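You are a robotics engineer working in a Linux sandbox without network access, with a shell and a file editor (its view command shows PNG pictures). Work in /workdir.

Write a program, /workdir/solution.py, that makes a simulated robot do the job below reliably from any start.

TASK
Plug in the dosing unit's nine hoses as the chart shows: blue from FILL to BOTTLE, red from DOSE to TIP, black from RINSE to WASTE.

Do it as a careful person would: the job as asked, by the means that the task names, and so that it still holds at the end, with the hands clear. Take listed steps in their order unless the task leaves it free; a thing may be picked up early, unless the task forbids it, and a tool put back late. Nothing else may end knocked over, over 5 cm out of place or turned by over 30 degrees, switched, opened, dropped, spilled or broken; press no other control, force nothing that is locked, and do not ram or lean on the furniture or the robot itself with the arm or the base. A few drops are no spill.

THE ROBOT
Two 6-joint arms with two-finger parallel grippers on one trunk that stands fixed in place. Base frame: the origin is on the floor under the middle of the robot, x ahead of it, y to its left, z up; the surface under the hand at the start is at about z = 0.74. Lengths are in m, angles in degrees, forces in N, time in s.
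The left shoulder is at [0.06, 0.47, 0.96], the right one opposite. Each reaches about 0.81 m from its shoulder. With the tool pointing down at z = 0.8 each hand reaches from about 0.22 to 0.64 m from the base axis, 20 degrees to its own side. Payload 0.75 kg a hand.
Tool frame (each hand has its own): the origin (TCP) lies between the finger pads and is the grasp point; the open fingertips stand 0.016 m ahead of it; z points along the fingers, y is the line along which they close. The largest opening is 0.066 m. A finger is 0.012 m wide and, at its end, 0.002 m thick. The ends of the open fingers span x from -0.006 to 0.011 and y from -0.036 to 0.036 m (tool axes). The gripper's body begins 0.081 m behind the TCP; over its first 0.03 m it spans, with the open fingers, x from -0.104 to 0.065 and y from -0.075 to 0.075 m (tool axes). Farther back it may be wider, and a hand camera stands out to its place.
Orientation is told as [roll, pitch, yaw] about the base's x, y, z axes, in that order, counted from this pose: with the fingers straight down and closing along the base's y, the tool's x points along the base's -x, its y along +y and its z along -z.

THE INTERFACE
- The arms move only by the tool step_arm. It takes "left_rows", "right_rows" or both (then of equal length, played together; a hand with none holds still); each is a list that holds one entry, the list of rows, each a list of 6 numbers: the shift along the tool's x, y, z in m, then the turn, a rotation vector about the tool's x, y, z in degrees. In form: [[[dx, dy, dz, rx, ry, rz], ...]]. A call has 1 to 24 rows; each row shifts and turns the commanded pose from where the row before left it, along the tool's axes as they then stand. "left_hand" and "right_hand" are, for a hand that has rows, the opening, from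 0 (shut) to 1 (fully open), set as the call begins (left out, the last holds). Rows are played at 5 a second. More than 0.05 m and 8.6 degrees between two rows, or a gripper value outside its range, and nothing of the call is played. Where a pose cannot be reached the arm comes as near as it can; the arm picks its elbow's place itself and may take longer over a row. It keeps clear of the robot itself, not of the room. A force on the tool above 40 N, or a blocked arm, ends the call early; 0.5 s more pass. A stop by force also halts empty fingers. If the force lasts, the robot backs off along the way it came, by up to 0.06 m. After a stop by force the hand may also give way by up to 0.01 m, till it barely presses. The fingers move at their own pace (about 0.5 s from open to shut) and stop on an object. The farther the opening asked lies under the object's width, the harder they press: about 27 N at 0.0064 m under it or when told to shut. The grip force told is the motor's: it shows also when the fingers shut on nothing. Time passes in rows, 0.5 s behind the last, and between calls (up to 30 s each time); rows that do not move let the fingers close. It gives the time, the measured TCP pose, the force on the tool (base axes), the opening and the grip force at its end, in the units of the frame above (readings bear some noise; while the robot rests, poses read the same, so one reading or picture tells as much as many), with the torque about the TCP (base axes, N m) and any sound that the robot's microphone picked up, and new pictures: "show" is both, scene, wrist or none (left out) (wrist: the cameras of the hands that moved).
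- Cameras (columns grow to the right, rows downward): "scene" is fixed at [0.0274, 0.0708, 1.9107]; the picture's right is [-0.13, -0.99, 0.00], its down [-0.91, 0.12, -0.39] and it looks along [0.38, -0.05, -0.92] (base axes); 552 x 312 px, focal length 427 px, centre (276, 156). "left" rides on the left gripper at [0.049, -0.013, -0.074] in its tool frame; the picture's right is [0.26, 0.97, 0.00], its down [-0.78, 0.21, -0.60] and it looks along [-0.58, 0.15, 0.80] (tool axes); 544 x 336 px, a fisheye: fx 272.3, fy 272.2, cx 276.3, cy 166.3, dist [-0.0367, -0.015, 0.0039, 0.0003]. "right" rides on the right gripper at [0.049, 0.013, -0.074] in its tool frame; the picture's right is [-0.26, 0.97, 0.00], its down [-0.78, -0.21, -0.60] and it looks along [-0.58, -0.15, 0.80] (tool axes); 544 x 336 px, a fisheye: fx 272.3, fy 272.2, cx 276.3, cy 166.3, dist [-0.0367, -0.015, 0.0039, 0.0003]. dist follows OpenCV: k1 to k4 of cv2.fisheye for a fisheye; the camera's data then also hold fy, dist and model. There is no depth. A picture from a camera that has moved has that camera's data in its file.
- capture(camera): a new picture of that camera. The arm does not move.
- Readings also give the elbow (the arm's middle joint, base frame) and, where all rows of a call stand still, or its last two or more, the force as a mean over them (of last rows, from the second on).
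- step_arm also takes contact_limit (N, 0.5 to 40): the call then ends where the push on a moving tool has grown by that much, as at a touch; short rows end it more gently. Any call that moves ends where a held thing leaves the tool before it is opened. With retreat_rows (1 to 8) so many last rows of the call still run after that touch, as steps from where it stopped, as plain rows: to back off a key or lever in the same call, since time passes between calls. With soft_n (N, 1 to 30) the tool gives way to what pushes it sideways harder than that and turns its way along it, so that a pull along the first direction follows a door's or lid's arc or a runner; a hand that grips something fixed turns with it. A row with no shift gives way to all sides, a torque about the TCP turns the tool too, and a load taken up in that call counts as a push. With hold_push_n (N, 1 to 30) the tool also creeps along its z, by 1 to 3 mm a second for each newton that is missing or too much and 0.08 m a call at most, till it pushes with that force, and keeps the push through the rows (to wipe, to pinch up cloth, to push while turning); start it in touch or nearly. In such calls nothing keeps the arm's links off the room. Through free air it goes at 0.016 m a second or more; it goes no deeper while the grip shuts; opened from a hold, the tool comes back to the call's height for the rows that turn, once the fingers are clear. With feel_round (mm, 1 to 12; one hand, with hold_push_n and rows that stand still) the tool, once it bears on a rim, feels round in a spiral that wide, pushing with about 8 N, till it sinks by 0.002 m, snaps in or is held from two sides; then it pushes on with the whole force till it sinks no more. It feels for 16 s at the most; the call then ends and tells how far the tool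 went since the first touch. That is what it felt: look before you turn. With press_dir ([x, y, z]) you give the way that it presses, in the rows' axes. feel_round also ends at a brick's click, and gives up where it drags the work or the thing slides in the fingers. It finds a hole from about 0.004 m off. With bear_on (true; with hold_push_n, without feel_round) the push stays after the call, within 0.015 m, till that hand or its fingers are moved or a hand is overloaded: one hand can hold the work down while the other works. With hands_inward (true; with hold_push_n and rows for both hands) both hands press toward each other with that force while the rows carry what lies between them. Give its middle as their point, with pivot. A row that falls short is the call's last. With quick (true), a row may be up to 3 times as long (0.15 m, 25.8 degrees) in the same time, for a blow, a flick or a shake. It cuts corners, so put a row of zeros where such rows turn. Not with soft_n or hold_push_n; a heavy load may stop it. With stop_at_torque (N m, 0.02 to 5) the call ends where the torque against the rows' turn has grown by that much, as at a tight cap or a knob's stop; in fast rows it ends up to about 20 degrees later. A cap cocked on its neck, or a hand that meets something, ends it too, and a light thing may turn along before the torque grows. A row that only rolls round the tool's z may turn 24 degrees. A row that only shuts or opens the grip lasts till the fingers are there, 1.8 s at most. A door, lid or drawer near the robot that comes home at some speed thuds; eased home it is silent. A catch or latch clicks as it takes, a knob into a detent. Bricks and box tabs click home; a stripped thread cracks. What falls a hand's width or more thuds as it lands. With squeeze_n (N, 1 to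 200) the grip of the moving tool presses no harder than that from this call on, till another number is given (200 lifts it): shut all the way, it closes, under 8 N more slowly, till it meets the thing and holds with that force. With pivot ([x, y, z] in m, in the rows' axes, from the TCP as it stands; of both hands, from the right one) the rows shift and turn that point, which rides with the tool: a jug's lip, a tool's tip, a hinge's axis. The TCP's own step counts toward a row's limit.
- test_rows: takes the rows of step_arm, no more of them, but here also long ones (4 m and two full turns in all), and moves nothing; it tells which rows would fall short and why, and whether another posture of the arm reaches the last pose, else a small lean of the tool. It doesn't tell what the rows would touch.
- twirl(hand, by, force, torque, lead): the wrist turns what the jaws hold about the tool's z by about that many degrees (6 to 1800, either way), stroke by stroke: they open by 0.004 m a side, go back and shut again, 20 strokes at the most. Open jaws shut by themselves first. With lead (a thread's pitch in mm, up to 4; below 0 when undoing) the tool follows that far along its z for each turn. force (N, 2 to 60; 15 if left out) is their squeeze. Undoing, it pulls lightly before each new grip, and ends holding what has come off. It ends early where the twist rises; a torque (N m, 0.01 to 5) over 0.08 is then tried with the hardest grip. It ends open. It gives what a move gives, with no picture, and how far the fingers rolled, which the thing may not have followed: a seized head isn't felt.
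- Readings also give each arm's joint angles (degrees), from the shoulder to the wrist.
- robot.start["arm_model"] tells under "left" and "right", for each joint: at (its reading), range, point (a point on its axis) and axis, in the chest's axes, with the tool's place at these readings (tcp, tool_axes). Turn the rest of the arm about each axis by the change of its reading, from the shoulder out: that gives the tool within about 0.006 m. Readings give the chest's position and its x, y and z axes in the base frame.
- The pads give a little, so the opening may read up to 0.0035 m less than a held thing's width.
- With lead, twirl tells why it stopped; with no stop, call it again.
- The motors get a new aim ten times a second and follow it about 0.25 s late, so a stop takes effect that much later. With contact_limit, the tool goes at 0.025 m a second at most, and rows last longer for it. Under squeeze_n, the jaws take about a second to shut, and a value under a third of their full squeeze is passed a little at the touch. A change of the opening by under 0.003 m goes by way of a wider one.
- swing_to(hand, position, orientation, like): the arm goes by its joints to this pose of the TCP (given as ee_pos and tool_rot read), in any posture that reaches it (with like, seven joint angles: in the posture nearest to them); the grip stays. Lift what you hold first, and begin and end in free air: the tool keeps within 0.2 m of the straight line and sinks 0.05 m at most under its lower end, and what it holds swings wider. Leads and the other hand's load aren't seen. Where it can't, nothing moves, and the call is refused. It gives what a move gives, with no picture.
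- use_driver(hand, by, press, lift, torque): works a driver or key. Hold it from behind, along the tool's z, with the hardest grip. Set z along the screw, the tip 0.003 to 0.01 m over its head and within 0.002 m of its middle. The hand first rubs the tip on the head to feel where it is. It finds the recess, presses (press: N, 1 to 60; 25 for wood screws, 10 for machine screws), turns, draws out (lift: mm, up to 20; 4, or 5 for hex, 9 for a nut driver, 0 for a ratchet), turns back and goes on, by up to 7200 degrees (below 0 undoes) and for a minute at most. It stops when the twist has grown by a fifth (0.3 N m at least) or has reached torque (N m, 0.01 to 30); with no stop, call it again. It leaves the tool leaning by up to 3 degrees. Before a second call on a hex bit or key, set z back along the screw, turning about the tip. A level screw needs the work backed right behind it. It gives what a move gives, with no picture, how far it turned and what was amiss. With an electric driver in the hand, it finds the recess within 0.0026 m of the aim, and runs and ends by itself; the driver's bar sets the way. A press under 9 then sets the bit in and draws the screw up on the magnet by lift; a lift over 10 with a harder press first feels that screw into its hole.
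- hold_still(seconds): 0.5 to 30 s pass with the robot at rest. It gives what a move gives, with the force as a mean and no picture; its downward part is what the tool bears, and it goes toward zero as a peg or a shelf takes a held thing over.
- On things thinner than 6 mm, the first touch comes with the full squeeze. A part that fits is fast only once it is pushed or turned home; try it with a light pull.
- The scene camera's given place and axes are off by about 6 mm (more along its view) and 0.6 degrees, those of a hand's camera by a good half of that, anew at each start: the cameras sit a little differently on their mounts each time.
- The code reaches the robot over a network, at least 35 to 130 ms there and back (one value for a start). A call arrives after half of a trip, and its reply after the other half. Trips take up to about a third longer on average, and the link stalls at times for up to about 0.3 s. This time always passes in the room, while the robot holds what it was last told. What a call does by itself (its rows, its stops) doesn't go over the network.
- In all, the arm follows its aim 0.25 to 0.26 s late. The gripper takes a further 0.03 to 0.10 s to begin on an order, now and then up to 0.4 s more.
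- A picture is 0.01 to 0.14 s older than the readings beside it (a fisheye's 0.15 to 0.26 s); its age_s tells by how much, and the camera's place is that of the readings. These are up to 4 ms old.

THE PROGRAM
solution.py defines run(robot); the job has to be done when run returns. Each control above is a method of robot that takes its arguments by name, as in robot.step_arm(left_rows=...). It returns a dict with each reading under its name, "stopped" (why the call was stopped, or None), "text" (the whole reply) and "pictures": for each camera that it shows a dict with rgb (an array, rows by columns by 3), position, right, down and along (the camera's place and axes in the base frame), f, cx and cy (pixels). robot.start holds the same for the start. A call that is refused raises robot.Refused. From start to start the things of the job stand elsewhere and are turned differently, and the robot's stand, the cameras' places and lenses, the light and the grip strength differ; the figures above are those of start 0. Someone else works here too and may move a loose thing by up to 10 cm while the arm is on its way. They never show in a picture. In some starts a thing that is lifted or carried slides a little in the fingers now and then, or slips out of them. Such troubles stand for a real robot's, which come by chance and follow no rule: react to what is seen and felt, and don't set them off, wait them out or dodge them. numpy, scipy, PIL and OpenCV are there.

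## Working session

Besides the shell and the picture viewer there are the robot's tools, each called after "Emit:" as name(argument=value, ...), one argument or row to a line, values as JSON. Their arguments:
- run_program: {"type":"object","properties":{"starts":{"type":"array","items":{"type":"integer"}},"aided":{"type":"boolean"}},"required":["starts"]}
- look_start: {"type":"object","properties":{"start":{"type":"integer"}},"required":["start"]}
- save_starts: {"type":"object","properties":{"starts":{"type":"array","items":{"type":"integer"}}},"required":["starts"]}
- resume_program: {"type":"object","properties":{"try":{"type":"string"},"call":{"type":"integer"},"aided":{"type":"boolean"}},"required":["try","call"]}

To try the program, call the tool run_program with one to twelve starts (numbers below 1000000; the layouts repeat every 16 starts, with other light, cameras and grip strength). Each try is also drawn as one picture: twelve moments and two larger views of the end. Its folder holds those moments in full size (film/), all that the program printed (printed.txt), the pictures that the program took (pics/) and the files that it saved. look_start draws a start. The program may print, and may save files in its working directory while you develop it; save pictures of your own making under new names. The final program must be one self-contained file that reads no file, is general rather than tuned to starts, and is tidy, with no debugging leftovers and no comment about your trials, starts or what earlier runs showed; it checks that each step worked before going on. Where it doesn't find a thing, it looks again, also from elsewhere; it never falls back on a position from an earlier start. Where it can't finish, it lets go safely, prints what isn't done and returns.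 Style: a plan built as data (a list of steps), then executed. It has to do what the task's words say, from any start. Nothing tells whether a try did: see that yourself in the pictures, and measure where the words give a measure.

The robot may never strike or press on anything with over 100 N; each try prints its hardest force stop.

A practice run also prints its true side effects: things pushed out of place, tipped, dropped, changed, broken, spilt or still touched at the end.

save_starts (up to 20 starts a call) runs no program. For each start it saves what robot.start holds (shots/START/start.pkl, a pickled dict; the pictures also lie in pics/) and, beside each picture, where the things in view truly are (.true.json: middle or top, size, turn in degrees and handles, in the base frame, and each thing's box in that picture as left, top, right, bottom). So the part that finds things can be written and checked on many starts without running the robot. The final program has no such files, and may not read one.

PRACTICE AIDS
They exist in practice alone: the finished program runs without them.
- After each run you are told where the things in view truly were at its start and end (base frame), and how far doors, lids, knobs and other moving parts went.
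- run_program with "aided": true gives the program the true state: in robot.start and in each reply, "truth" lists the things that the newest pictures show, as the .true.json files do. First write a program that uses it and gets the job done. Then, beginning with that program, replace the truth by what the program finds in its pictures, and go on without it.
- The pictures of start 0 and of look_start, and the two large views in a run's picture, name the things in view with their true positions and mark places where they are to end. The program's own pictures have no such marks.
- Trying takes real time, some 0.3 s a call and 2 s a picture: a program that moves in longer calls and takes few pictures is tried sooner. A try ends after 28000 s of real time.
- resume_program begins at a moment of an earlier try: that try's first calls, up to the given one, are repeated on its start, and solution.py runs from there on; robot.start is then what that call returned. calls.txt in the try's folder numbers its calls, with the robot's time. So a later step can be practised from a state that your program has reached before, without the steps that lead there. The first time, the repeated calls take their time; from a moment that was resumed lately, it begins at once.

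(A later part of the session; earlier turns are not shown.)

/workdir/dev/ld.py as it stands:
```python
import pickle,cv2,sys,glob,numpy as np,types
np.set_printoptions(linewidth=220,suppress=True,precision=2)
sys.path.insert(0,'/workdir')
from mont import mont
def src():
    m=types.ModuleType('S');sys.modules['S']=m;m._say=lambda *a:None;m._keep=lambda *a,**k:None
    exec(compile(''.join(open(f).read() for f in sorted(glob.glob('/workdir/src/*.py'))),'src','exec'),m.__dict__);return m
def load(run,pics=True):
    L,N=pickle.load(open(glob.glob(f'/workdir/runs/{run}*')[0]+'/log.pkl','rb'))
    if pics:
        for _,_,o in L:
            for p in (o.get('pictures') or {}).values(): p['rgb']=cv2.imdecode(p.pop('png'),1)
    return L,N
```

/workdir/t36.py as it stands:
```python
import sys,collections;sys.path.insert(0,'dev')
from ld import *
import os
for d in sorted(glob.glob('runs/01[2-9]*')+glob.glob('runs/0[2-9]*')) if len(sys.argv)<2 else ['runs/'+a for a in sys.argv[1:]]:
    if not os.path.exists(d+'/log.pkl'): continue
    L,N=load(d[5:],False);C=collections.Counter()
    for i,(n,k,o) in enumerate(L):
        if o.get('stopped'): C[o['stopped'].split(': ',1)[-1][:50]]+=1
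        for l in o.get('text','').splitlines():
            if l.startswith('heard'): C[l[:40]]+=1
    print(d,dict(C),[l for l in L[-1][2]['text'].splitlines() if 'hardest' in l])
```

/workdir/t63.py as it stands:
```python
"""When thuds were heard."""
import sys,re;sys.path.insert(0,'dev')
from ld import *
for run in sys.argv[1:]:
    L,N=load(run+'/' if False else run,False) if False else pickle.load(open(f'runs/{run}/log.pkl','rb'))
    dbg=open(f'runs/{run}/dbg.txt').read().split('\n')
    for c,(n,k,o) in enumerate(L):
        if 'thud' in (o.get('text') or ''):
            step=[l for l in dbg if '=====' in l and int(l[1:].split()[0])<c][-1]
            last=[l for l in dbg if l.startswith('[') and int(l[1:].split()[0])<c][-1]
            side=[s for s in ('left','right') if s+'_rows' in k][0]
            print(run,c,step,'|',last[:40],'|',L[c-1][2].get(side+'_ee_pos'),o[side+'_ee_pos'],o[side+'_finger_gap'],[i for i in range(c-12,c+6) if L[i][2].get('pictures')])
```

View /workdir/v/a.png

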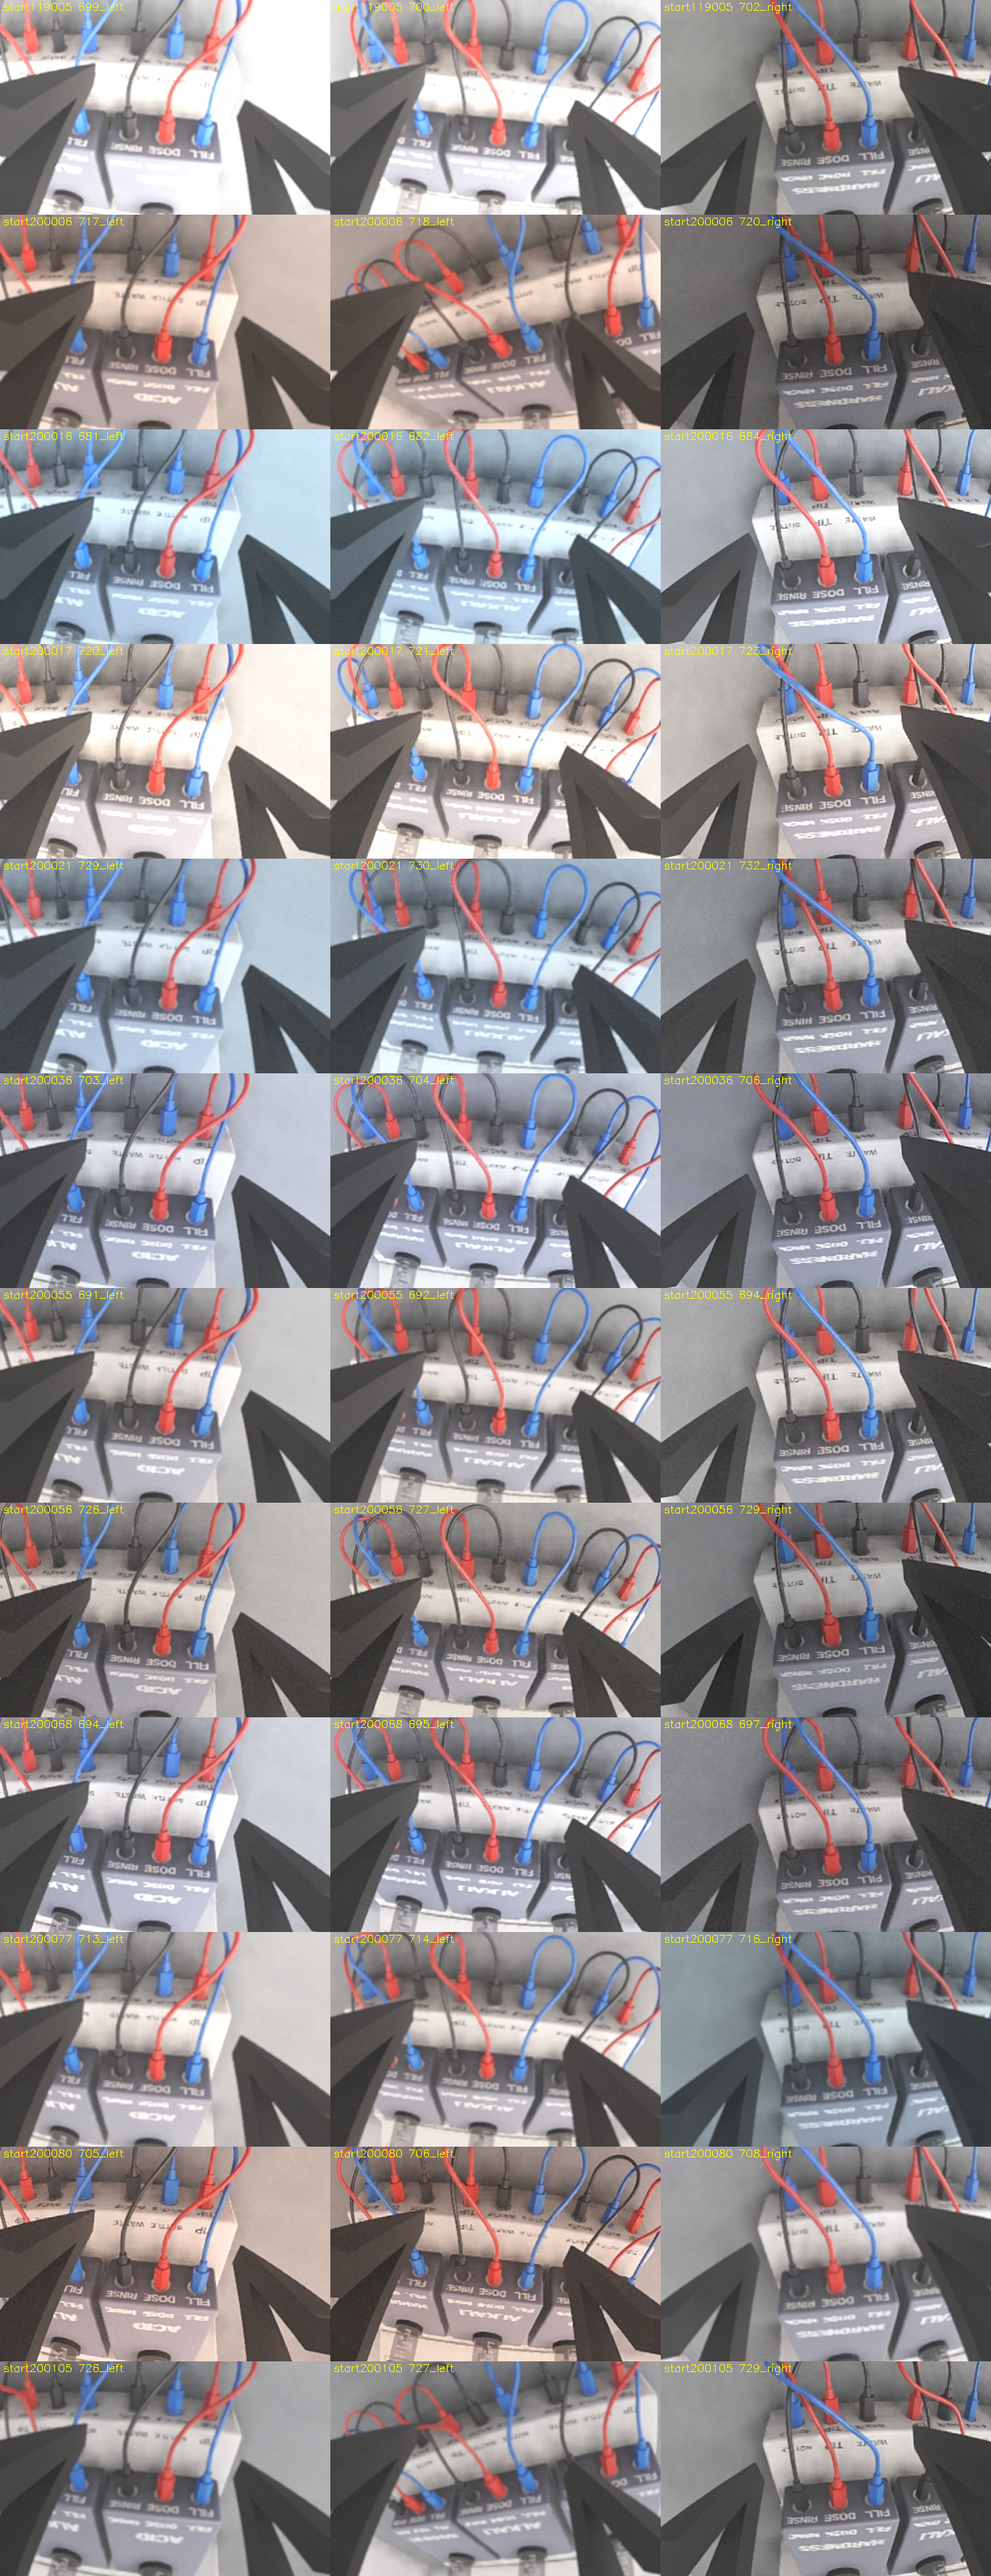

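Emit:
run_program(
  starts=[108011,130014,141007,300011,300014,300015,300002,300003,300010,300012,300006,300007],
)

```text
start 108011: the program ran to its end; ended at 1109 s after 663 calls; force stops 0; side effects: none; picture: runs/039_start108011/film.png
truly, at the start (base frame, m): blue hose middle [0.465, 0.13, 0.743]; blue hose plug middle [0.353, 0.085, 0.746], turned -173.0 degrees; blue hose plug middle [0.576, 0.175, 0.746], turned -139.0 degrees; blue hose middle [0.383, -0.327, 0.745]; blue hose plug middle [0.264, -0.34, 0.746], turned -127.0 degrees; blue hose plug middle [0.496, -0.29, 0.747], turned -154.0 degrees; blue hose middle [0.502, 0.343, 0.743]; blue hose plug middle [0.382, 0.335, 0.746], turned 169.0 degrees; blue hose plug middle [0.622, 0.351, 0.746], turned -157.0 degrees; red hose middle [0.461, -0.486, 0.744]; red hose plug middle [0.341, -0.487, 0.747], turned -179.0 degrees; red hose plug middle [0.581, -0.485, 0.746], turned 72.0 degrees; red hose middle [0.351, 0.273, 0.743]; red hose plug middle [0.231, 0.287, 0.746], turned 167.0 degrees; red hose plug middle [0.47, 0.26, 0.746], turned -176.0 degrees; red hose middle [0.476, -0.308, 0.743]
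truly, at the end (base frame, m): blue hose middle [0.382, -0.029, 0.796]; blue hose plug middle [0.413, -0.041, 0.776], turned 96.0 degrees; blue hose plug middle [0.468, -0.041, 0.832], turned -89.0 degrees; blue hose middle [0.381, -0.197, 0.802]; blue hose plug middle [0.413, -0.225, 0.776], turned -126.0 degrees; blue hose plug middle [0.468, -0.158, 0.831], turned 87.0 degrees; blue hose middle [0.38, 0.069, 0.796]; blue hose plug middle [0.468, 0.075, 0.832], turned -130.0 degrees; blue hose plug middle [0.413, 0.041, 0.776], turned -87.0 degrees; red hose middle [0.38, -0.102, 0.804]; red hose plug middle [0.468, -0.075, 0.832], turned 118.0 degrees; red hose plug middle [0.413, -0.109, 0.776], turned 87.0 degrees; red hose middle [0.383, 0.072, 0.802]; red hose plug middle [0.468, 0.041, 0.832], turned 92.0 degrees; red hose plug middle [0.413, 0.075, 0.775], turned 9.0 degrees; red hose middle [0.381, -0.205, 0.803]
All nine hoses are plugged in.

start 130014: the program ran to its end; ended at 1179 s after 711 calls; force stops 0; side effects: none; picture: runs/039_start130014/film.png
truly, at the start (base frame, m): blue hose middle [0.539, 0.157, 0.743]; blue hose plug middle [0.419, 0.144, 0.746], turned 151.0 degrees; blue hose plug middle [0.659, 0.163, 0.746], turned -129.0 degrees; blue hose middle [0.506, -0.424, 0.743]; blue hose plug middle [0.395, -0.379, 0.746], turned 130.0 degrees; blue hose plug middle [0.618, -0.469, 0.746], turned 163.0 degrees; blue hose middle [0.481, 0.349, 0.743]; blue hose plug middle [0.361, 0.348, 0.746], turned 166.0 degrees; blue hose plug middle [0.601, 0.35, 0.746], turned -160.0 degrees; red hose middle [0.515, -0.541, 0.743]; red hose plug middle [0.396, -0.526, 0.746], turned 167.0 degrees; red hose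 plug middle [0.635, -0.556, 0.746], turned -176.0 degrees; red hose middle [0.461, 0.237, 0.743]; red hose plug middle [0.341, 0.238, 0.746], turned 173.0 degrees; red hose plug middle [0.581, 0.234, 0.746], turned -170.0 degrees; red hose middle [0.393, -0.263, 0.743]
truly, at the end (base frame, m): blue hose middle [0.381, 0.069, 0.793]; blue hose plug middle [0.413, 0.041, 0.776], turned -98.0 degrees; blue hose plug middle [0.468, 0.075, 0.831], turned -88.0 degrees; blue hose middle [0.382, -0.197, 0.81]; blue hose plug middle [0.468, -0.157, 0.832], turned -90.0 degrees; blue hose plug middle [0.413, -0.225, 0.776], turned -89.0 degrees; blue hose middle [0.382, -0.029, 0.795]; blue hose plug middle [0.413, -0.041, 0.776], turned 98.0 degrees; blue hose plug middle [0.468, -0.041, 0.832], turned -90.0 degrees; red hose middle [0.38, -0.199, 0.794]; red hose plug middle [0.413, -0.191, 0.776], turned -92.0 degrees; red hose plug middle [0.468, -0.191, 0.831], turned 5.0 degrees; red hose middle [0.384, 0.072, 0.8]; red hose plug middle [0.468, 0.041, 0.831], turned 94.0 degrees; red hose plug middle [0.413, 0.075, 0.776], turned -46.0 degrees; red hose middle [0.382, -0.105, 0.8]
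blue hose into ACID BOTTLE: no blue plug lies where it can be taken
blue hose into ACID BOTTLE: no blue plug lies where it can be taken
All nine hoses are plugged in.

start 141007: the program ran to its end; ended at 1290 s after 723 calls; force stops 0; side effects: none; picture: runs/039_start141007/film.png
truly, at the start (base frame, m): blue hose middle [0.435, 0.127, 0.745]; blue hose plug middle [0.315, 0.126, 0.746], turned 85.0 degrees; blue hose plug middle [0.555, 0.115, 0.747], turned 170.0 degrees; blue hose middle [0.509, -0.316, 0.743]; blue hose plug middle [0.41, -0.249, 0.746], turned -142.0 degrees; blue hose plug middle [0.613, -0.377, 0.746], turned 151.0 degrees; blue hose middle [0.368, 0.305, 0.743]; blue hose plug middle [0.247, 0.305, 0.746], turned 165.0 degrees; blue hose plug middle [0.488, 0.304, 0.746], turned -161.0 degrees; red hose middle [0.526, -0.53, 0.743]; red hose plug middle [0.417, -0.58, 0.746], turned -142.0 degrees; red hose plug middle [0.634, -0.478, 0.746], turned -123.0 degrees; red hose middle [0.51, 0.138, 0.743]; red hose plug middle [0.396, 0.102, 0.746], turned -100.0 degrees; red hose plug middle [0.619, 0.187, 0.746], turned -144.0 degrees; red hose middle [0.417, -0.294, 0.744]
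truly, at the end (base frame, m): blue hose middle [0.38, 0.071, 0.796]; blue hose plug middle [0.413, 0.041, 0.776], turned -130.0 degrees; blue hose plug middle [0.468, 0.075, 0.832], turned -88.0 degrees; blue hose middle [0.382, -0.196, 0.804]; blue hose plug middle [0.468, -0.157, 0.832], turned -90.0 degrees; blue hose plug middle [0.413, -0.225, 0.776], turned 39.0 degrees; blue hose middle [0.381, -0.03, 0.795]; blue hose plug middle [0.468, -0.041, 0.831], turned 95.0 degrees; blue hose plug middle [0.413, -0.041, 0.776], turned -80.0 degrees; red hose middle [0.382, -0.207, 0.804]; red hose plug middle [0.468, -0.191, 0.832], turned -90.0 degrees; red hose plug middle [0.413, -0.191, 0.776], turned -90.0 degrees; red hose middle [0.383, 0.072, 0.806]; red hose plug middle [0.468, 0.041, 0.832], turned 91.0 degrees; red hose plug middle [0.413, 0.075, 0.776], turned 92.0 degrees; red hose middle [0.381, -0.104, 0.802]
red hose into ACID DOSE: no red plug lies where it can be taken
red hose into ACID DOSE: no red plug lies where it can be taken
All nine hoses are plugged in.

start 300011: the program ran to its end; ended at 1168 s after 687 calls; force stops 0; side effects: none; picture: runs/039_start300011/film.png
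truly, at the start (base frame, m): blue hose middle [0.465, 0.13, 0.743]; blue hose plug middle [0.353, 0.085, 0.746], turned -173.0 degrees; blue hose plug middle [0.576, 0.175, 0.746], turned -139.0 degrees; blue hose middle [0.383, -0.326, 0.745]; blue hose plug middle [0.264, -0.34, 0.746], turned -127.0 degrees; blue hose plug middle [0.496, -0.29, 0.747], turned -154.0 degrees; blue hose middle [0.502, 0.344, 0.743]; blue hose plug middle [0.382, 0.335, 0.746], turned 169.0 degrees; blue hose plug middle [0.622, 0.351, 0.746], turned -157.0 degrees; red hose middle [0.461, -0.486, 0.744]; red hose plug middle [0.341, -0.487, 0.747], turned -179.0 degrees; red hose plug middle [0.581, -0.485, 0.746], turned 72.0 degrees; red hose middle [0.351, 0.273, 0.743]; red hose plug middle [0.231, 0.287, 0.746], turned 167.0 degrees; red hose plug middle [0.47, 0.26, 0.746], turned -176.0 degrees; red hose middle [0.477, -0.308, 0.743]
truly, at the end (base frame, m): blue hose middle [0.381, 0.068, 0.792]; blue hose plug middle [0.468, 0.075, 0.832], turned 90.0 degrees; blue hose plug middle [0.413, 0.041, 0.776], turned -41.0 degrees; blue hose middle [0.381, -0.196, 0.804]; blue hose plug middle [0.413, -0.225, 0.775], turned 158.0 degrees; blue hose plug middle [0.468, -0.157, 0.832], turned 90.0 degrees; blue hose middle [0.382, -0.029, 0.795]; blue hose plug middle [0.413, -0.041, 0.776], turned 95.0 degrees; blue hose plug middle [0.468, -0.041, 0.832], turned -85.0 degrees; red hose middle [0.382, -0.104, 0.804]; red hose plug middle [0.468, -0.075, 0.831], turned -94.0 degrees; red hose plug middle [0.413, -0.109, 0.775], turned -4.0 degrees; red hose middle [0.384, 0.073, 0.803]; red hose plug middle [0.468, 0.041, 0.832], turned 92.0 degrees; red hose plug middle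 [0.413, 0.075, 0.777], turned -119.0 degrees; red hose middle [0.381, -0.205, 0.804]
blue hose into ACID BOTTLE: no blue plug lies where it can be taken
blue hose into ACID BOTTLE: no blue plug lies where it can be taken
All nine hoses are plugged in.

start 300014: the program ran to its end; ended at 1173 s after 694 calls; force stops 0; side effects: none; picture: runs/039_start300014/film.png
truly, at the start (base frame, m): blue hose middle [0.539, 0.157, 0.743]; blue hose plug middle [0.419, 0.144, 0.746], turned 151.0 degrees; blue hose plug middle [0.659, 0.163, 0.746], turned -129.0 degrees; blue hose middle [0.506, -0.424, 0.743]; blue hose plug middle [0.394, -0.38, 0.746], turned 130.0 degrees; blue hose plug middle [0.617, -0.469, 0.746], turned 163.0 degrees; blue hose middle [0.481, 0.349, 0.743]; blue hose plug middle [0.361, 0.348, 0.746], turned 166.0 degrees; blue hose plug middle [0.601, 0.35, 0.746], turned -160.0 degrees; red hose middle [0.515, -0.541, 0.743]; red hose plug middle [0.396, -0.526, 0.746], turned 167.0 degrees; red hose plug middle [0.634, -0.556, 0.746], turned -176.0 degrees; red hose middle [0.461, 0.236, 0.743]; red hose plug middle [0.341, 0.238, 0.746], turned 173.0 degrees; red hose plug middle [0.582, 0.234, 0.746], turned -170.0 degrees; red hose middle [0.393, -0.263, 0.743]
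truly, at the end (base frame, m): blue hose middle [0.381, 0.068, 0.792]; blue hose plug middle [0.413, 0.041, 0.776], turned 171.0 degrees; blue hose plug middle [0.468, 0.075, 0.831], turned -87.0 degrees; blue hose middle [0.384, -0.201, 0.807]; blue hose plug middle [0.413, -0.225, 0.776], turned -112.0 degrees; blue hose plug middle [0.468, -0.158, 0.831], turned 86.0 degrees; blue hose middle [0.382, -0.029, 0.794]; blue hose plug middle [0.413, -0.041, 0.776], turned 95.0 degrees; blue hose plug middle [0.468, -0.041, 0.831], turned -83.0 degrees; red hose middle [0.381, -0.203, 0.797]; red hose plug middle [0.413, -0.191, 0.776], turned 31.0 degrees; red hose plug middle [0.468, -0.191, 0.832], turned 90.0 degrees; red hose middle [0.386, 0.074, 0.812]; red hose plug middle [0.468, 0.041, 0.831], turned 91.0 degrees; red hose plug middle [0.413, 0.075, 0.776], turned -94.0 degrees; red hose middle [0.381, -0.104, 0.802]
blue hose into ACID BOTTLE: no blue plug lies where it can be taken
blue hose into ACID BOTTLE: no blue plug lies where it can be taken
All nine hoses are plugged in.

start 300015: the program ran to its end; ended at 1346 s after 713 calls; force stops 0; side effects: none; picture: runs/039_start300015/film.png
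truly, at the start (base frame, m): blue hose middle [0.435, 0.127, 0.745]; blue hose plug middle [0.315, 0.126, 0.746], turned 85.0 degrees; blue hose middle [0.509, -0.316, 0.743]; blue hose plug middle [0.41, -0.249, 0.746], turned -142.0 degrees; blue hose plug middle [0.613, -0.377, 0.746], turned 151.0 degrees; blue hose middle [0.368, 0.305, 0.743]; blue hose plug middle [0.248, 0.305, 0.746], turned 165.0 degrees; blue hose plug middle [0.488, 0.304, 0.746], turned -161.0 degrees; red hose middle [0.526, -0.53, 0.743]; red hose plug middle [0.416, -0.58, 0.746], turned -142.0 degrees; red hose plug middle [0.634, -0.478, 0.746], turned -123.0 degrees; red hose middle [0.51, 0.138, 0.743]; red hose plug middle [0.396, 0.102, 0.746], turned -100.0 degrees; red hose plug middle [0.619, 0.187, 0.746], turned -144.0 degrees; red hose middle [0.417, -0.294, 0.744]; red hose plug middle [0.299, -0.279, 0.746], turned 36.0 degrees
truly, at the end (base frame, m): blue hose middle [0.38, 0.07, 0.796]; blue hose plug middle [0.413, 0.041, 0.776], turned 92.0 degrees; blue hose plug middle [0.468, 0.075, 0.832], turned -82.0 degrees; blue hose middle [0.381, -0.196, 0.805]; blue hose plug middle [0.468, -0.157, 0.832], turned -89.0 degrees; blue hose plug middle [0.413, -0.225, 0.776], turned 96.0 degrees; blue hose middle [0.381, -0.03, 0.797]; blue hose plug middle [0.468, -0.041, 0.831], turned 96.0 degrees; blue hose plug middle [0.413, -0.041, 0.776], turned -89.0 degrees; red hose middle [0.381, -0.207, 0.804]; red hose plug middle [0.468, -0.191, 0.831], turned -103.0 degrees; red hose plug middle [0.413, -0.191, 0.776], turned 92.0 degrees; red hose middle [0.383, 0.072, 0.807]; red hose plug middle [0.468, 0.041, 0.832], turned 90.0 degrees; red hose plug middle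 [0.413, 0.075, 0.776], turned 90.0 degrees; red hose middle [0.381, -0.104, 0.805]
red hose into ACID DOSE: no red plug lies where it can be taken
red hose into ACID DOSE: no red plug lies where it can be taken
All nine hoses are plugged in.

start 300002: the program ran to its end; ended at 1042 s after 656 calls; force stops 0; side effects: none; picture: runs/039_start300002/film.png
truly, at the start (base frame, m): blue hose middle [0.376, 0.152, 0.743]; blue hose plug middle [0.255, 0.158, 0.746], turned 162.0 degrees; blue hose plug middle [0.496, 0.145, 0.746], turned -164.0 degrees; blue hose middle [0.456, -0.309, 0.743]; blue hose plug middle [0.34, -0.279, 0.746], turned 151.0 degrees; blue hose plug middle [0.573, -0.339, 0.746], turned -175.0 degrees; blue hose middle [0.451, 0.316, 0.743]; blue hose plug middle [0.332, 0.296, 0.746], turned 6.0 degrees; blue hose plug middle [0.569, 0.334, 0.746], turned -57.0 degrees; red hose middle [0.481, -0.544, 0.743]; red hose plug middle [0.364, -0.516, 0.746], turned 160.0 degrees; red hose plug middle [0.598, -0.572, 0.746], turned 177.0 degrees; red hose middle [0.476, 0.212, 0.746]; red hose plug middle [0.387, 0.291, 0.747], turned 55.0 degrees; red hose plug middle [0.583, 0.161, 0.746], turned -156.0 degrees; red hose middle [0.47, -0.355, 0.743]
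truly, at the end (base frame, m): blue hose middle [0.381, 0.07, 0.793]; blue hose plug middle [0.413, 0.041, 0.775], turned 135.0 degrees; blue hose plug middle [0.468, 0.075, 0.831], turned -86.0 degrees; blue hose middle [0.382, -0.196, 0.801]; blue hose plug middle [0.468, -0.157, 0.832], turned -92.0 degrees; blue hose plug middle [0.413, -0.225, 0.776], turned -87.0 degrees; blue hose middle [0.382, -0.029, 0.795]; blue hose plug middle [0.413, -0.041, 0.776], turned 90.0 degrees; blue hose plug middle [0.468, -0.041, 0.831], turned -83.0 degrees; red hose middle [0.381, -0.207, 0.805]; red hose plug middle [0.413, -0.191, 0.776], turned 90.0 degrees; red hose plug middle [0.468, -0.191, 0.832], turned 91.0 degrees; red hose middle [0.386, 0.075, 0.801]; red hose plug middle [0.413, 0.075, 0.776], turned -119.0 degrees; red hose plug middle [0.468, 0.041, 0.832], turned -88.0 degrees; red hose middle [0.381, -0.104, 0.804]
All nine hoses are plugged in.

start 300003: the program ran to its end; ended at 1044 s after 629 calls; force stops 0; side effects: none; picture: runs/039_start300003/film.png
truly, at the start (base frame, m): blue hose middle [0.461, 0.146, 0.743]; blue hose plug middle [0.348, 0.106, 0.746], turned -175.0 degrees; blue hose plug middle [0.575, 0.186, 0.746], turned -141.0 degrees; blue hose middle [0.472, -0.357, 0.743]; blue hose plug middle [0.353, -0.345, 0.746], turned 140.0 degrees; blue hose plug middle [0.591, -0.378, 0.746], turned -164.0 degrees; blue hose middle [0.373, 0.296, 0.743]; blue hose plug middle [0.254, 0.283, 0.746], turned 172.0 degrees; blue hose plug middle [0.493, 0.308, 0.746], turned -155.0 degrees; red hose middle [0.408, -0.508, 0.743]; red hose plug middle [0.29, -0.485, 0.746], turned 162.0 degrees; red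 hose plug middle [0.526, -0.531, 0.746], turned 180.0 degrees; red hose middle [0.348, 0.255, 0.743]; red hose plug middle [0.228, 0.245, 0.746], turned 178.0 degrees; red hose plug middle [0.468, 0.265, 0.746], turned -164.0 degrees; red hose middle [0.404, -0.326, 0.743]
truly, at the end (base frame, m): blue hose middle [0.382, -0.029, 0.794]; blue hose plug middle [0.413, -0.041, 0.776], turned 165.0 degrees; blue hose plug middle [0.468, -0.041, 0.831], turned -88.0 degrees; blue hose middle [0.382, -0.197, 0.804]; blue hose plug middle [0.413, -0.225, 0.776], turned 157.0 degrees; blue hose plug middle [0.468, -0.157, 0.832], turned 90.0 degrees; blue hose middle [0.38, 0.071, 0.796]; blue hose plug middle [0.413, 0.041, 0.776], turned -134.0 degrees; blue hose plug middle [0.468, 0.075, 0.832], turned -88.0 degrees; red hose middle [0.381, -0.205, 0.803]; red hose plug middle [0.468, -0.191, 0.832], turned -104.0 degrees; red hose plug middle [0.413, -0.191, 0.776], turned 1.0 degrees; red hose middle [0.382, 0.07, 0.803]; red hose plug middle [0.468, 0.041, 0.832], turned 91.0 degrees; red hose plug middle [0.413, 0.075, 0.776], turned 12.0 degrees; red hose middle [0.381, -0.104, 0.802]
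All nine hoses are plugged in.

start 300010: the program ran to its end; ended at 1152 s after 661 calls; force stops 0; side effects: none; picture: runs/039_start300010/film.png
truly, at the start (base frame, m): blue hose middle [0.409, 0.122, 0.743]; blue hose plug middle [0.29, 0.109, 0.746], turned 172.0 degrees; blue hose plug middle [0.529, 0.134, 0.746], turned -155.0 degrees; blue hose middle [0.453, -0.395, 0.743]; blue hose plug middle [0.334, -0.379, 0.746], turned 158.0 degrees; blue hose plug middle [0.572, -0.411, 0.746], turned -168.0 degrees; blue hose middle [0.511, 0.252, 0.743]; blue hose plug middle [0.403, 0.305, 0.746], turned 143.0 degrees; blue hose plug middle [0.624, 0.213, 0.746], turned 141.0 degrees; red hose middle [0.477, -0.536, 0.743]; red hose plug middle [0.357, -0.538, 0.746], turned 175.0 degrees; red hose plug middle [0.597, -0.534, 0.746], turned -168.0 degrees; red hose middle [0.455, 0.173, 0.743]; red hose plug middle [0.334, 0.174, 0.746], turned 173.0 degrees; red hose plug middle [0.575, 0.172, 0.746], turned -170.0 degrees; red hose middle [0.489, -0.29, 0.743]
truly, at the end (base frame, m): blue hose middle [0.381, -0.029, 0.795]; blue hose plug middle [0.413, -0.041, 0.775], turned 102.0 degrees; blue hose plug middle [0.468, -0.041, 0.832], turned -89.0 degrees; blue hose middle [0.381, -0.195, 0.804]; blue hose plug middle [0.413, -0.225, 0.776], turned -136.0 degrees; blue hose plug middle [0.468, -0.157, 0.832], turned 90.0 degrees; blue hose middle [0.382, 0.07, 0.792]; blue hose plug middle [0.413, 0.041, 0.776], turned 158.0 degrees; blue hose plug middle [0.468, 0.075, 0.831], turned -87.0 degrees; red hose middle [0.381, -0.207, 0.804]; red hose plug middle [0.468, -0.191, 0.832], turned -94.0 degrees; red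 hose plug middle [0.413, -0.191, 0.776], turned -55.0 degrees; red hose middle [0.387, 0.077, 0.802]; red hose plug middle [0.468, 0.041, 0.831], turned 91.0 degrees; red hose plug middle [0.413, 0.075, 0.776], turned 81.0 degrees; red hose middle [0.381, -0.103, 0.804]
All nine hoses are plugged in.

start 300012: the program ran to its end; ended at 1301 s after 726 calls; force stops 0; side effects: none; picture: runs/039_start300012/film.png
truly, at the start (base frame, m): blue hose middle [0.51, 0.188, 0.744]; blue hose plug middle [0.399, 0.141, 0.747], turned -156.0 degrees; blue hose plug middle [0.623, 0.231, 0.746], turned -71.0 degrees; blue hose middle [0.47, -0.385, 0.743]; blue hose plug middle [0.351, -0.367, 0.746], turned 157.0 degrees; blue hose plug middle [0.589, -0.403, 0.746], turned -169.0 degrees; blue hose middle [0.494, 0.275, 0.743]; blue hose plug middle [0.374, 0.271, 0.746], turned 145.0 degrees; blue hose plug middle [0.614, 0.279, 0.746], turned -153.0 degrees; red hose middle [0.381, -0.509, 0.743]; red hose plug middle [0.261, -0.513, 0.746], turned 175.0 degrees; red hose plug middle [0.501, -0.505, 0.746], turned -167.0 degrees; red hose middle [0.426, 0.264, 0.744]; red hose plug middle [0.307, 0.252, 0.746], turned -90.0 degrees; red hose plug middle [0.546, 0.274, 0.75], turned 87.0 degrees; red hose middle [0.415, -0.265, 0.743]
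truly, at the end (base frame, m): blue hose middle [0.382, -0.029, 0.795]; blue hose plug middle [0.468, -0.041, 0.832], turned 90.0 degrees; blue hose plug middle [0.413, -0.041, 0.776], turned -82.0 degrees; blue hose middle [0.381, -0.193, 0.805]; blue hose plug middle [0.413, -0.225, 0.776], turned 109.0 degrees; blue hose plug middle [0.468, -0.157, 0.832], turned 90.0 degrees; blue hose middle [0.381, 0.073, 0.799]; blue hose plug middle [0.413, 0.041, 0.775], turned 175.0 degrees; blue hose plug middle [0.468, 0.075, 0.832], turned -93.0 degrees; red hose middle [0.381, -0.207, 0.806]; red hose plug middle [0.468, -0.191, 0.832], turned -100.0 degrees; red hose plug middle [0.413, -0.191, 0.776], turned 87.0 degrees; red hose middle [0.384, 0.072, 0.807]; red hose plug middle [0.413, 0.075, 0.775], turned -137.0 degrees; red hose plug middle [0.468, 0.041, 0.832], turned -89.0 degrees; red hose middle [0.381, -0.103, 0.805]
black hose into ACID RINSE: no black plug lies where it can be taken
black hose into ACID RINSE: no black plug lies where it can be taken
black hose into ACID RINSE: the fingers did not get the hose
All nine hoses are plugged in.

start 300006: the program ran to its end; ended at 1071 s after 665 calls; force stops 0; side effects: none; picture: runs/039_start300006/film.png
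truly, at the start (base frame, m): blue hose middle [0.513, 0.155, 0.743]; blue hose plug middle [0.394, 0.138, 0.746], turned 173.0 degrees; blue hose plug middle [0.632, 0.172, 0.746], turned -153.0 degrees; blue hose middle [0.51, -0.379, 0.743]; blue hose plug middle [0.39, -0.365, 0.746], turned 159.0 degrees; blue hose plug middle [0.629, -0.392, 0.746], turned -167.0 degrees; blue hose middle [0.554, 0.251, 0.745]; blue hose plug middle [0.434, 0.252, 0.746], turned 177.0 degrees; blue hose plug middle [0.674, 0.256, 0.746], turned -151.0 degrees; red hose middle [0.526, -0.535, 0.743]; red hose plug middle [0.406, -0.529, 0.746], turned 171.0 degrees; red hose plug middle [0.646, -0.541, 0.746], turned -172.0 degrees; red hose middle [0.399, 0.283, 0.743]; red hose plug middle [0.284, 0.246, 0.746], turned -122.0 degrees; red hose plug middle [0.514, 0.317, 0.746], turned -102.0 degrees; red hose middle [0.454, -0.253, 0.743]
truly, at the end (base frame, m): blue hose middle [0.43, 0.072, 0.796]; blue hose plug middle [0.463, 0.042, 0.776], turned -97.0 degrees; blue hose plug middle [0.518, 0.075, 0.831], turned -86.0 degrees; blue hose middle [0.435, -0.201, 0.806]; blue hose plug middle [0.463, -0.225, 0.776], turned 151.0 degrees; blue hose plug middle [0.518, -0.157, 0.832], turned 92.0 degrees; blue hose middle [0.431, -0.029, 0.796]; blue hose plug middle [0.463, -0.041, 0.776], turned 95.0 degrees; blue hose plug middle [0.518, -0.041, 0.831], turned -86.0 degrees; red hose middle [0.431, -0.202, 0.792]; red hose plug middle [0.463, -0.191, 0.775], turned -131.0 degrees; red hose plug middle [0.518, -0.191, 0.831], turned 85.0 degrees; red hose middle [0.434, 0.074, 0.806]; red hose plug middle [0.518, 0.041, 0.831], turned 93.0 degrees; red hose plug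 middle [0.463, 0.075, 0.776], turned -169.0 degrees; red hose middle [0.432, -0.104, 0.801]
All nine hoses are plugged in.

start 300007: the program ran to its end; ended at 1009 s after 637 calls; force stops 0; side effects: none; picture: runs/039_start300007/film.png
truly, at the start (base frame, m): blue hose middle [0.464, 0.227, 0.743]; blue hose plug middle [0.358, 0.17, 0.747], turned -151.0 degrees; blue hose plug middle [0.571, 0.282, 0.746], turned -138.0 degrees; blue hose middle [0.48, -0.303, 0.743]; blue hose plug middle [0.367, -0.262, 0.746], turned 145.0 degrees; blue hose plug middle [0.593, -0.345, 0.746], turned 179.0 degrees; blue hose middle [0.474, 0.335, 0.743]; blue hose plug middle [0.354, 0.327, 0.746], turned 169.0 degrees; blue hose plug middle [0.594, 0.343, 0.746], turned -157.0 degrees; red hose middle [0.491, -0.491, 0.743]; red hose plug middle [0.373, -0.516, 0.746], turned -175.0 degrees; red hose plug middle [0.609, -0.467, 0.746], turned -158.0 degrees; red hose middle [0.446, 0.132, 0.743]; red hose plug middle [0.331, 0.096, 0.746], turned -169.0 degrees; red hose plug middle [0.561, 0.168, 0.746], turned -152.0 degrees; red hose middle [0.41, -0.344, 0.743]
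truly, at the end (base frame, m): blue hose middle [0.382, -0.029, 0.794]; blue hose plug middle [0.468, -0.041, 0.832], turned 91.0 degrees; blue hose plug middle [0.413, -0.041, 0.776], turned -73.0 degrees; blue hose middle [0.381, -0.195, 0.804]; blue hose plug middle [0.468, -0.157, 0.832], turned -91.0 degrees; blue hose plug middle [0.413, -0.225, 0.776], turned 87.0 degrees; blue hose middle [0.38, 0.071, 0.795]; blue hose plug middle [0.413, 0.041, 0.775], turned -158.0 degrees; blue hose plug middle [0.468, 0.075, 0.831], turned -86.0 degrees; red hose middle [0.381, -0.207, 0.805]; red hose plug middle [0.468, -0.191, 0.832], turned -91.0 degrees; red hose plug middle [0.413, -0.191, 0.776], turned 90.0 degrees; red hose middle [0.383, 0.072, 0.805]; red hose plug middle [0.413, 0.075, 0.776], turned 134.0 degrees; red hose plug middle [0.468, 0.041, 0.832], turned -91.0 degrees; red hose middle [0.382, -0.104, 0.804]
All nine hoses are plugged in.
```

```bash
cd /workdir; for r in 130014 300011 300014 141007 300015 300012; do echo "## $r"; grep -E "TROUBLE|draw out|pinched|stopped" runs/039_start$r/dbg.txt | cut -c1-170; done; python3 t36.py $(ls runs | grep ^039_); python3 t63.py $(ls runs | grep ^039_) | cut -c1-220; cat t64.py
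```

```text
## 130014
[498 831.5] TROUBLE no blue plug lies where it can be taken
[544 925.5] TROUBLE no blue plug lies where it can be taken
[545 930.2] draw out [-12.79 218.21 -16.64] 7.48 [ 0.5   0.07 -0.87] [-40.98 274.99  -8.64] -136.0
[557 943.2]   pinched 12.9
## 300011
[485 814.8] TROUBLE no blue plug lies where it can be taken
[531 920.7] TROUBLE no blue plug lies where it can be taken
[532 926.4] draw out [150.55 250.93 -16.21] 21.44 [ 0.05 -0.13 -0.99] [-121.36  285.76   -8.21] 87.52
[543 938.6]   pinched 12.6
## 300014
[494 831.1] TROUBLE no blue plug lies where it can be taken
[539 930.4] TROUBLE no blue plug lies where it can be taken
[540 935.0] draw out [-12.88 218.48 -16.64] 7.42 [ 0.5   0.06 -0.87] [-108.67  294.46   -8.64] -97.92
[550 946.6]   pinched 13.3
## 141007
[645 1090.0] TROUBLE no red plug lies where it can be taken
[668 1196.3] TROUBLE no red plug lies where it can be taken
[669 1201.1] draw out [-171.21  232.65  -16.99] -53.0 [-0.16  0.21 -0.97] [-121.39  280.77   -8.99] -92.48
[679 1213.8]   pinched 2.7
## 300015
[640 1144.2] TROUBLE no red plug lies where it can be taken
[663 1253.3] TROUBLE no red plug lies where it can be taken
[664 1258.0] draw out [-158.23  208.    -18.  ] -48.0 [ 0. -0. -1.] [-118.67  256.6   -10.  ] -97.92
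[672 1268.6]   pinched 2.1
## 300012
[585 1022.8] TROUBLE no black plug lies where it can be taken
[671 1208.8] TROUBLE no black plug lies where it can be taken
[672 1213.7] draw out [-158.88  196.62  -18.  ] -55.42 [ 0. -0. -1.] [-114.54  218.31  -10.  ] -97.92
[684 1228.0]   pinched 2.0
[684 1228.0] TROUBLE the fingers did not get the hose
runs/039_start108011 {'heard: snap': 18} []
runs/039_start130014 {'heard: snap': 18} []
runs/039_start141007 {'heard: snap': 18} []
runs/039_start300002 {'heard: snap': 18} []
runs/039_start300003 {'heard: snap': 18} []
runs/039_start300006 {'heard: snap': 18} []
runs/039_start300007 {'heard: snap': 18} []
runs/039_start300010 {'heard: snap': 18, 'heard: thud': 1} []
runs/039_start300011 {'heard: snap': 18} []
runs/039_start300012 {'heard: snap': 18} []
runs/039_start300014 {'heard: snap': 18, 'heard: thud': 1} []
runs/039_start300015 {'heard: snap': 18} []
039_start300010 517 [504 858.5] ===== black hose into ACID WASTE left | [516 882.6] landing 2.19 100.0 [-45.69 2 | [0.3183, 0.2238, 0.7915] [0.4204, 0.1491, 1.0119] 0.0127 [506, 507, 516, 519, 520]
039_start300014 506 [494 831.1] ===== black hose into ACID WASTE left | [505 854.3] landing 1.31 56.0 [-149.15   | [0.3121, 0.1381, 0.7904] [0.3866, 0.1562, 1.0325] 0.0133 [494, 496, 497, 505, 508, 509]
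import sys;sys.path.insert(0,'dev')
from ld import *
ims=[];lab=[]
for a in sys.argv[3:]:
    run,*cs=a.split(':')
    L,N=pickle.load(open(f'runs/{run}/log.pkl','rb'))
    for c in cs:
        for k,p in L[int(c)][2]['pictures'].items():
            ims.append(np.uint8(255*(cv2.imdecode(p['png'],1)[...,::-1]/255.)**.8));lab.append(run+' '+c)
mont(ims,'v/a.png',int(sys.argv[1]),float(sys.argv[2]),labels=lab)
```

```bash
cd /workdir && python3 t26.py 039_start130014:497 039_start300011:484 039_start141007:644 039_start300015:639 039_start300012:584 039_start300012:700 && python3 - <<'E'
import cv2
im=cv2.imread('/workdir/v/a.png');print(im.shape)
E
```

```text
17.637259006500244
21.56693387031555
32.58503556251526
32.31193494796753
28.156118631362915
51.49784231185913
(1095, 1460, 3)
```

View /workdir/v/a.png

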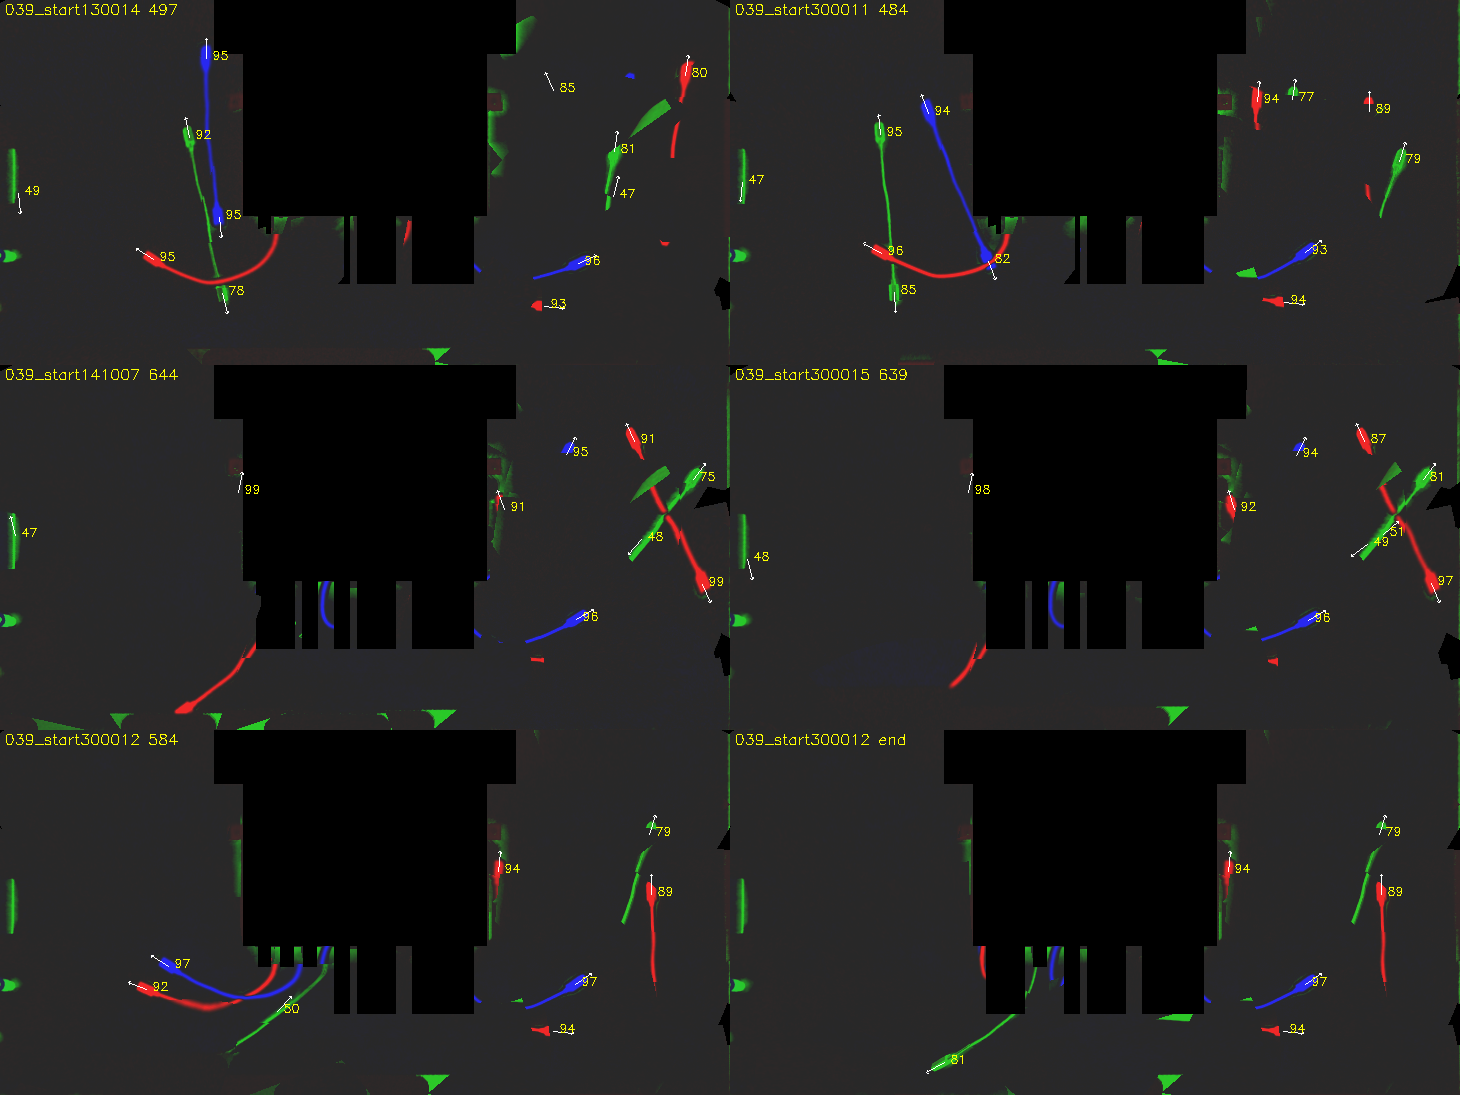

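```bash
cd /workdir; grep -n -B28 -A3 "^\[640 " runs/039_start300015/dbg.txt | grep -E "=====|hover|search|TROUBLE|ledge" | cut -c1-150; grep -E "=====|landing" runs/039_start300015/dbg.txt | tail -12 | cut -c1-150; echo; grep -E "=====|landing|hover|search|TROUBLE" runs/039_start300012/dbg.txt | awk -F'[[ ]' '$2>440' | cut -c1-150 | uniq -f2
```

```text
575-[617 1036.0] ===== red hose into ACID DOSE left
576-[617 1036.0] search
577-[618 1041.4] search
578-[621 1057.3] search
579-[624 1072.4] search
580-[627 1086.4] search
581-[628 1090.4] search
582-[630 1099.7] search
583-[631 1103.5] search
584-[632 1107.8] search
585-[633 1111.9] search
586-[634 1116.4] search
587-[635 1122.0] search
588-[636 1126.5] search
589-[637 1130.7] search
590-[638 1134.7] search
591:[640 1144.2] ledge 0.56 [ 30.67 150.18  31.  ] 1.51 0.0
592:[640 1144.2] TROUBLE no red plug lies where it can be taken
593:[640 1144.2] ===== red hose into ACID DOSE left
594:[640 1144.2] search
595-[641 1150.5] search
596-[644 1166.2] search
597-[647 1181.3] search
[408 699.4] ===== blue hose into HARDNESS FILL right
[437 743.0] ===== red hose into ACID TIP left
[448 762.5] landing 0.16 92.0 [-61.62 315.05 -28.  ] [4.27 2.07 1.87 1.67 1.47 1.26 1.06 0.86 0.67 0.47 0.3  0.16 0.47 0.87]
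[472 801.1] ===== blue hose into ACID BOTTLE left
[487 827.1] landing 1.38 52.0 [-158.27  264.15  -28.  ] [3.51 1.38 1.39 1.67 2.25 2.93 3.61 4.2  4.86 5.   4.63 4.06 3.59 3.27]
[509 861.6] ===== black hose into ACID WASTE left
[520 884.9] landing 1.94 92.0 [-61.62 247.05 -28.  ] [5.52 6.14 5.67 4.93 4.12 3.75 3.83 3.87 3.48 2.8  2.21 1.94 1.95 2.09]
[543 921.0] ===== black hose into ACID RINSE left
[583 988.0] ===== blue hose into ACID FILL left
[617 1036.0] ===== red hose into ACID DOSE left
[640 1144.2] ===== red hose into ACID DOSE left
[663 1253.3] landing 0.29 72.0 [-109.58  321.97  -28.  ] [3.29 1.13 0.96 0.77 0.56 0.33 0.29 0.45 0.61 0.78 0.97 1.16 1.36 1.56]

[455 741.2] ===== red hose into ACID TIP left
[455 741.2] hover [-117.    326.99  -28.  ] -177.09 pitch 0.75 cost 1.91 gap 32.0 away 0
[469 765.9] landing 0.51 92.0 [-61.62 315.05 -28.  ] [4.99 3.61 2.18 1.81 1.53 1.35 1.24 1.21 1.15 1.   0.78 0.51 0.58 0.64]
[492 799.5] ===== blue hose into ACID BOTTLE left
[492 799.5] hover [-53.13 346.11 -28.  ] -178.83 pitch 0.0 cost 1.77 gap 32.0 away 0
[506 824.6] landing 1.9 100.0 [-45.69 270.43 -28.  ] [4.64 4.07 3.15 2.83 2.42 2.3  2.67 3.36 4.35 4.73 4.23 3.18 2.27 1.9 ]
[529 858.2] ===== black hose into ACID WASTE left
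[529 858.2] hover [-140.66  274.36  -28.  ] 162.37 pitch 0.0 cost 2.65 gap 22.0 away 0
[540 881.2] landing 1.35 56.0 [-149.15  237.36  -28.  ] [3.11 2.23 1.35 1.68 2.7  3.95 5.13 5.86 6.03 5.84 5.49 4.94 4.25 3.27]
[562 915.2] ===== black hose into ACID RINSE left
[562 915.2] search
[574 969.4] hover [-170.08  212.32  -28.  ] 120.78 pitch 0.0 cost 2.33 gap 22.0 away 0
[575 975.8] search
[585 1022.8] TROUBLE no black plug lies where it can be taken
[585 1022.8] ===== blue hose into ACID FILL left
[585 1022.8] hover [-34.21 295.2  -28.  ] 57.73 pitch 0.24 cost 0.02 gap 32.0 away 0
[617 1065.8] ===== red hose into ACID DOSE left
[617 1065.8] hover [-69.09 324.23 -28.  ] 68.32 pitch 14.69 cost 0.13 gap 32.0 away 0
[649 1108.7] ===== black hose into ACID RINSE left
[649 1108.7] search
[671 1208.8] TROUBLE no black plug lies where it can be taken
[671 1208.8] landing 0.17 72.0 [-109.58  253.97  -28.  ] [3.33 2.07 0.84 0.61 0.39 0.18 0.17 0.37 0.58 0.79 1.   1.21 1.41 1.61]
[684 1228.0] TROUBLE the fingers did not get the hose
[689 1238.1] hover [-178.18  226.45  -28.  ] 120.53 pitch 0.14 cost 2.28 gap 22.0 away 0
```

```bash
cd /workdir && python3 - <<'E'
import pickle
for run,a,b in (('039_start300015',470,665),('039_start300012',556,692)):
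    L,N=pickle.load(open(f'/workdir/runs/{run}/log.pkl','rb'))
    print(run,[c for kind,c,k in N if kind=='look' and a<=c<=b])
E
python3 t64.py 4 0.8 039_start300015:474:511:545:585:618:621:624:664 039_start300012:563:566:574:575:650:653:672:689 2>&1 | tail -3
```

```text
039_start300015 [474, 511, 545, 548, 584, 618, 621, 624, 627, 628, 630, 631, 632, 633, 634, 635, 636, 637, 638, 639, 641, 644, 647, 650, 651, 653, 654, 655, 656, 657, 658, 659, 660, 661, 662, 664]
039_start300012 [564, 565, 568, 571, 572, 574, 575, 576, 577, 578, 579, 580, 581, 582, 583, 584, 586, 618, 651, 652, 655, 658, 659, 661, 662, 663, 664, 665, 666, 667, 668, 669, 670, 672, 689, 690]
```

```bash
cd /workdir && python3 t64.py 4 0.8 039_start300015:474:511:545:584:618:621:624:664 039_start300012:564:565:574:575:651:652:672:689 2>&1 | tail -3
```

```text
(no output)
```

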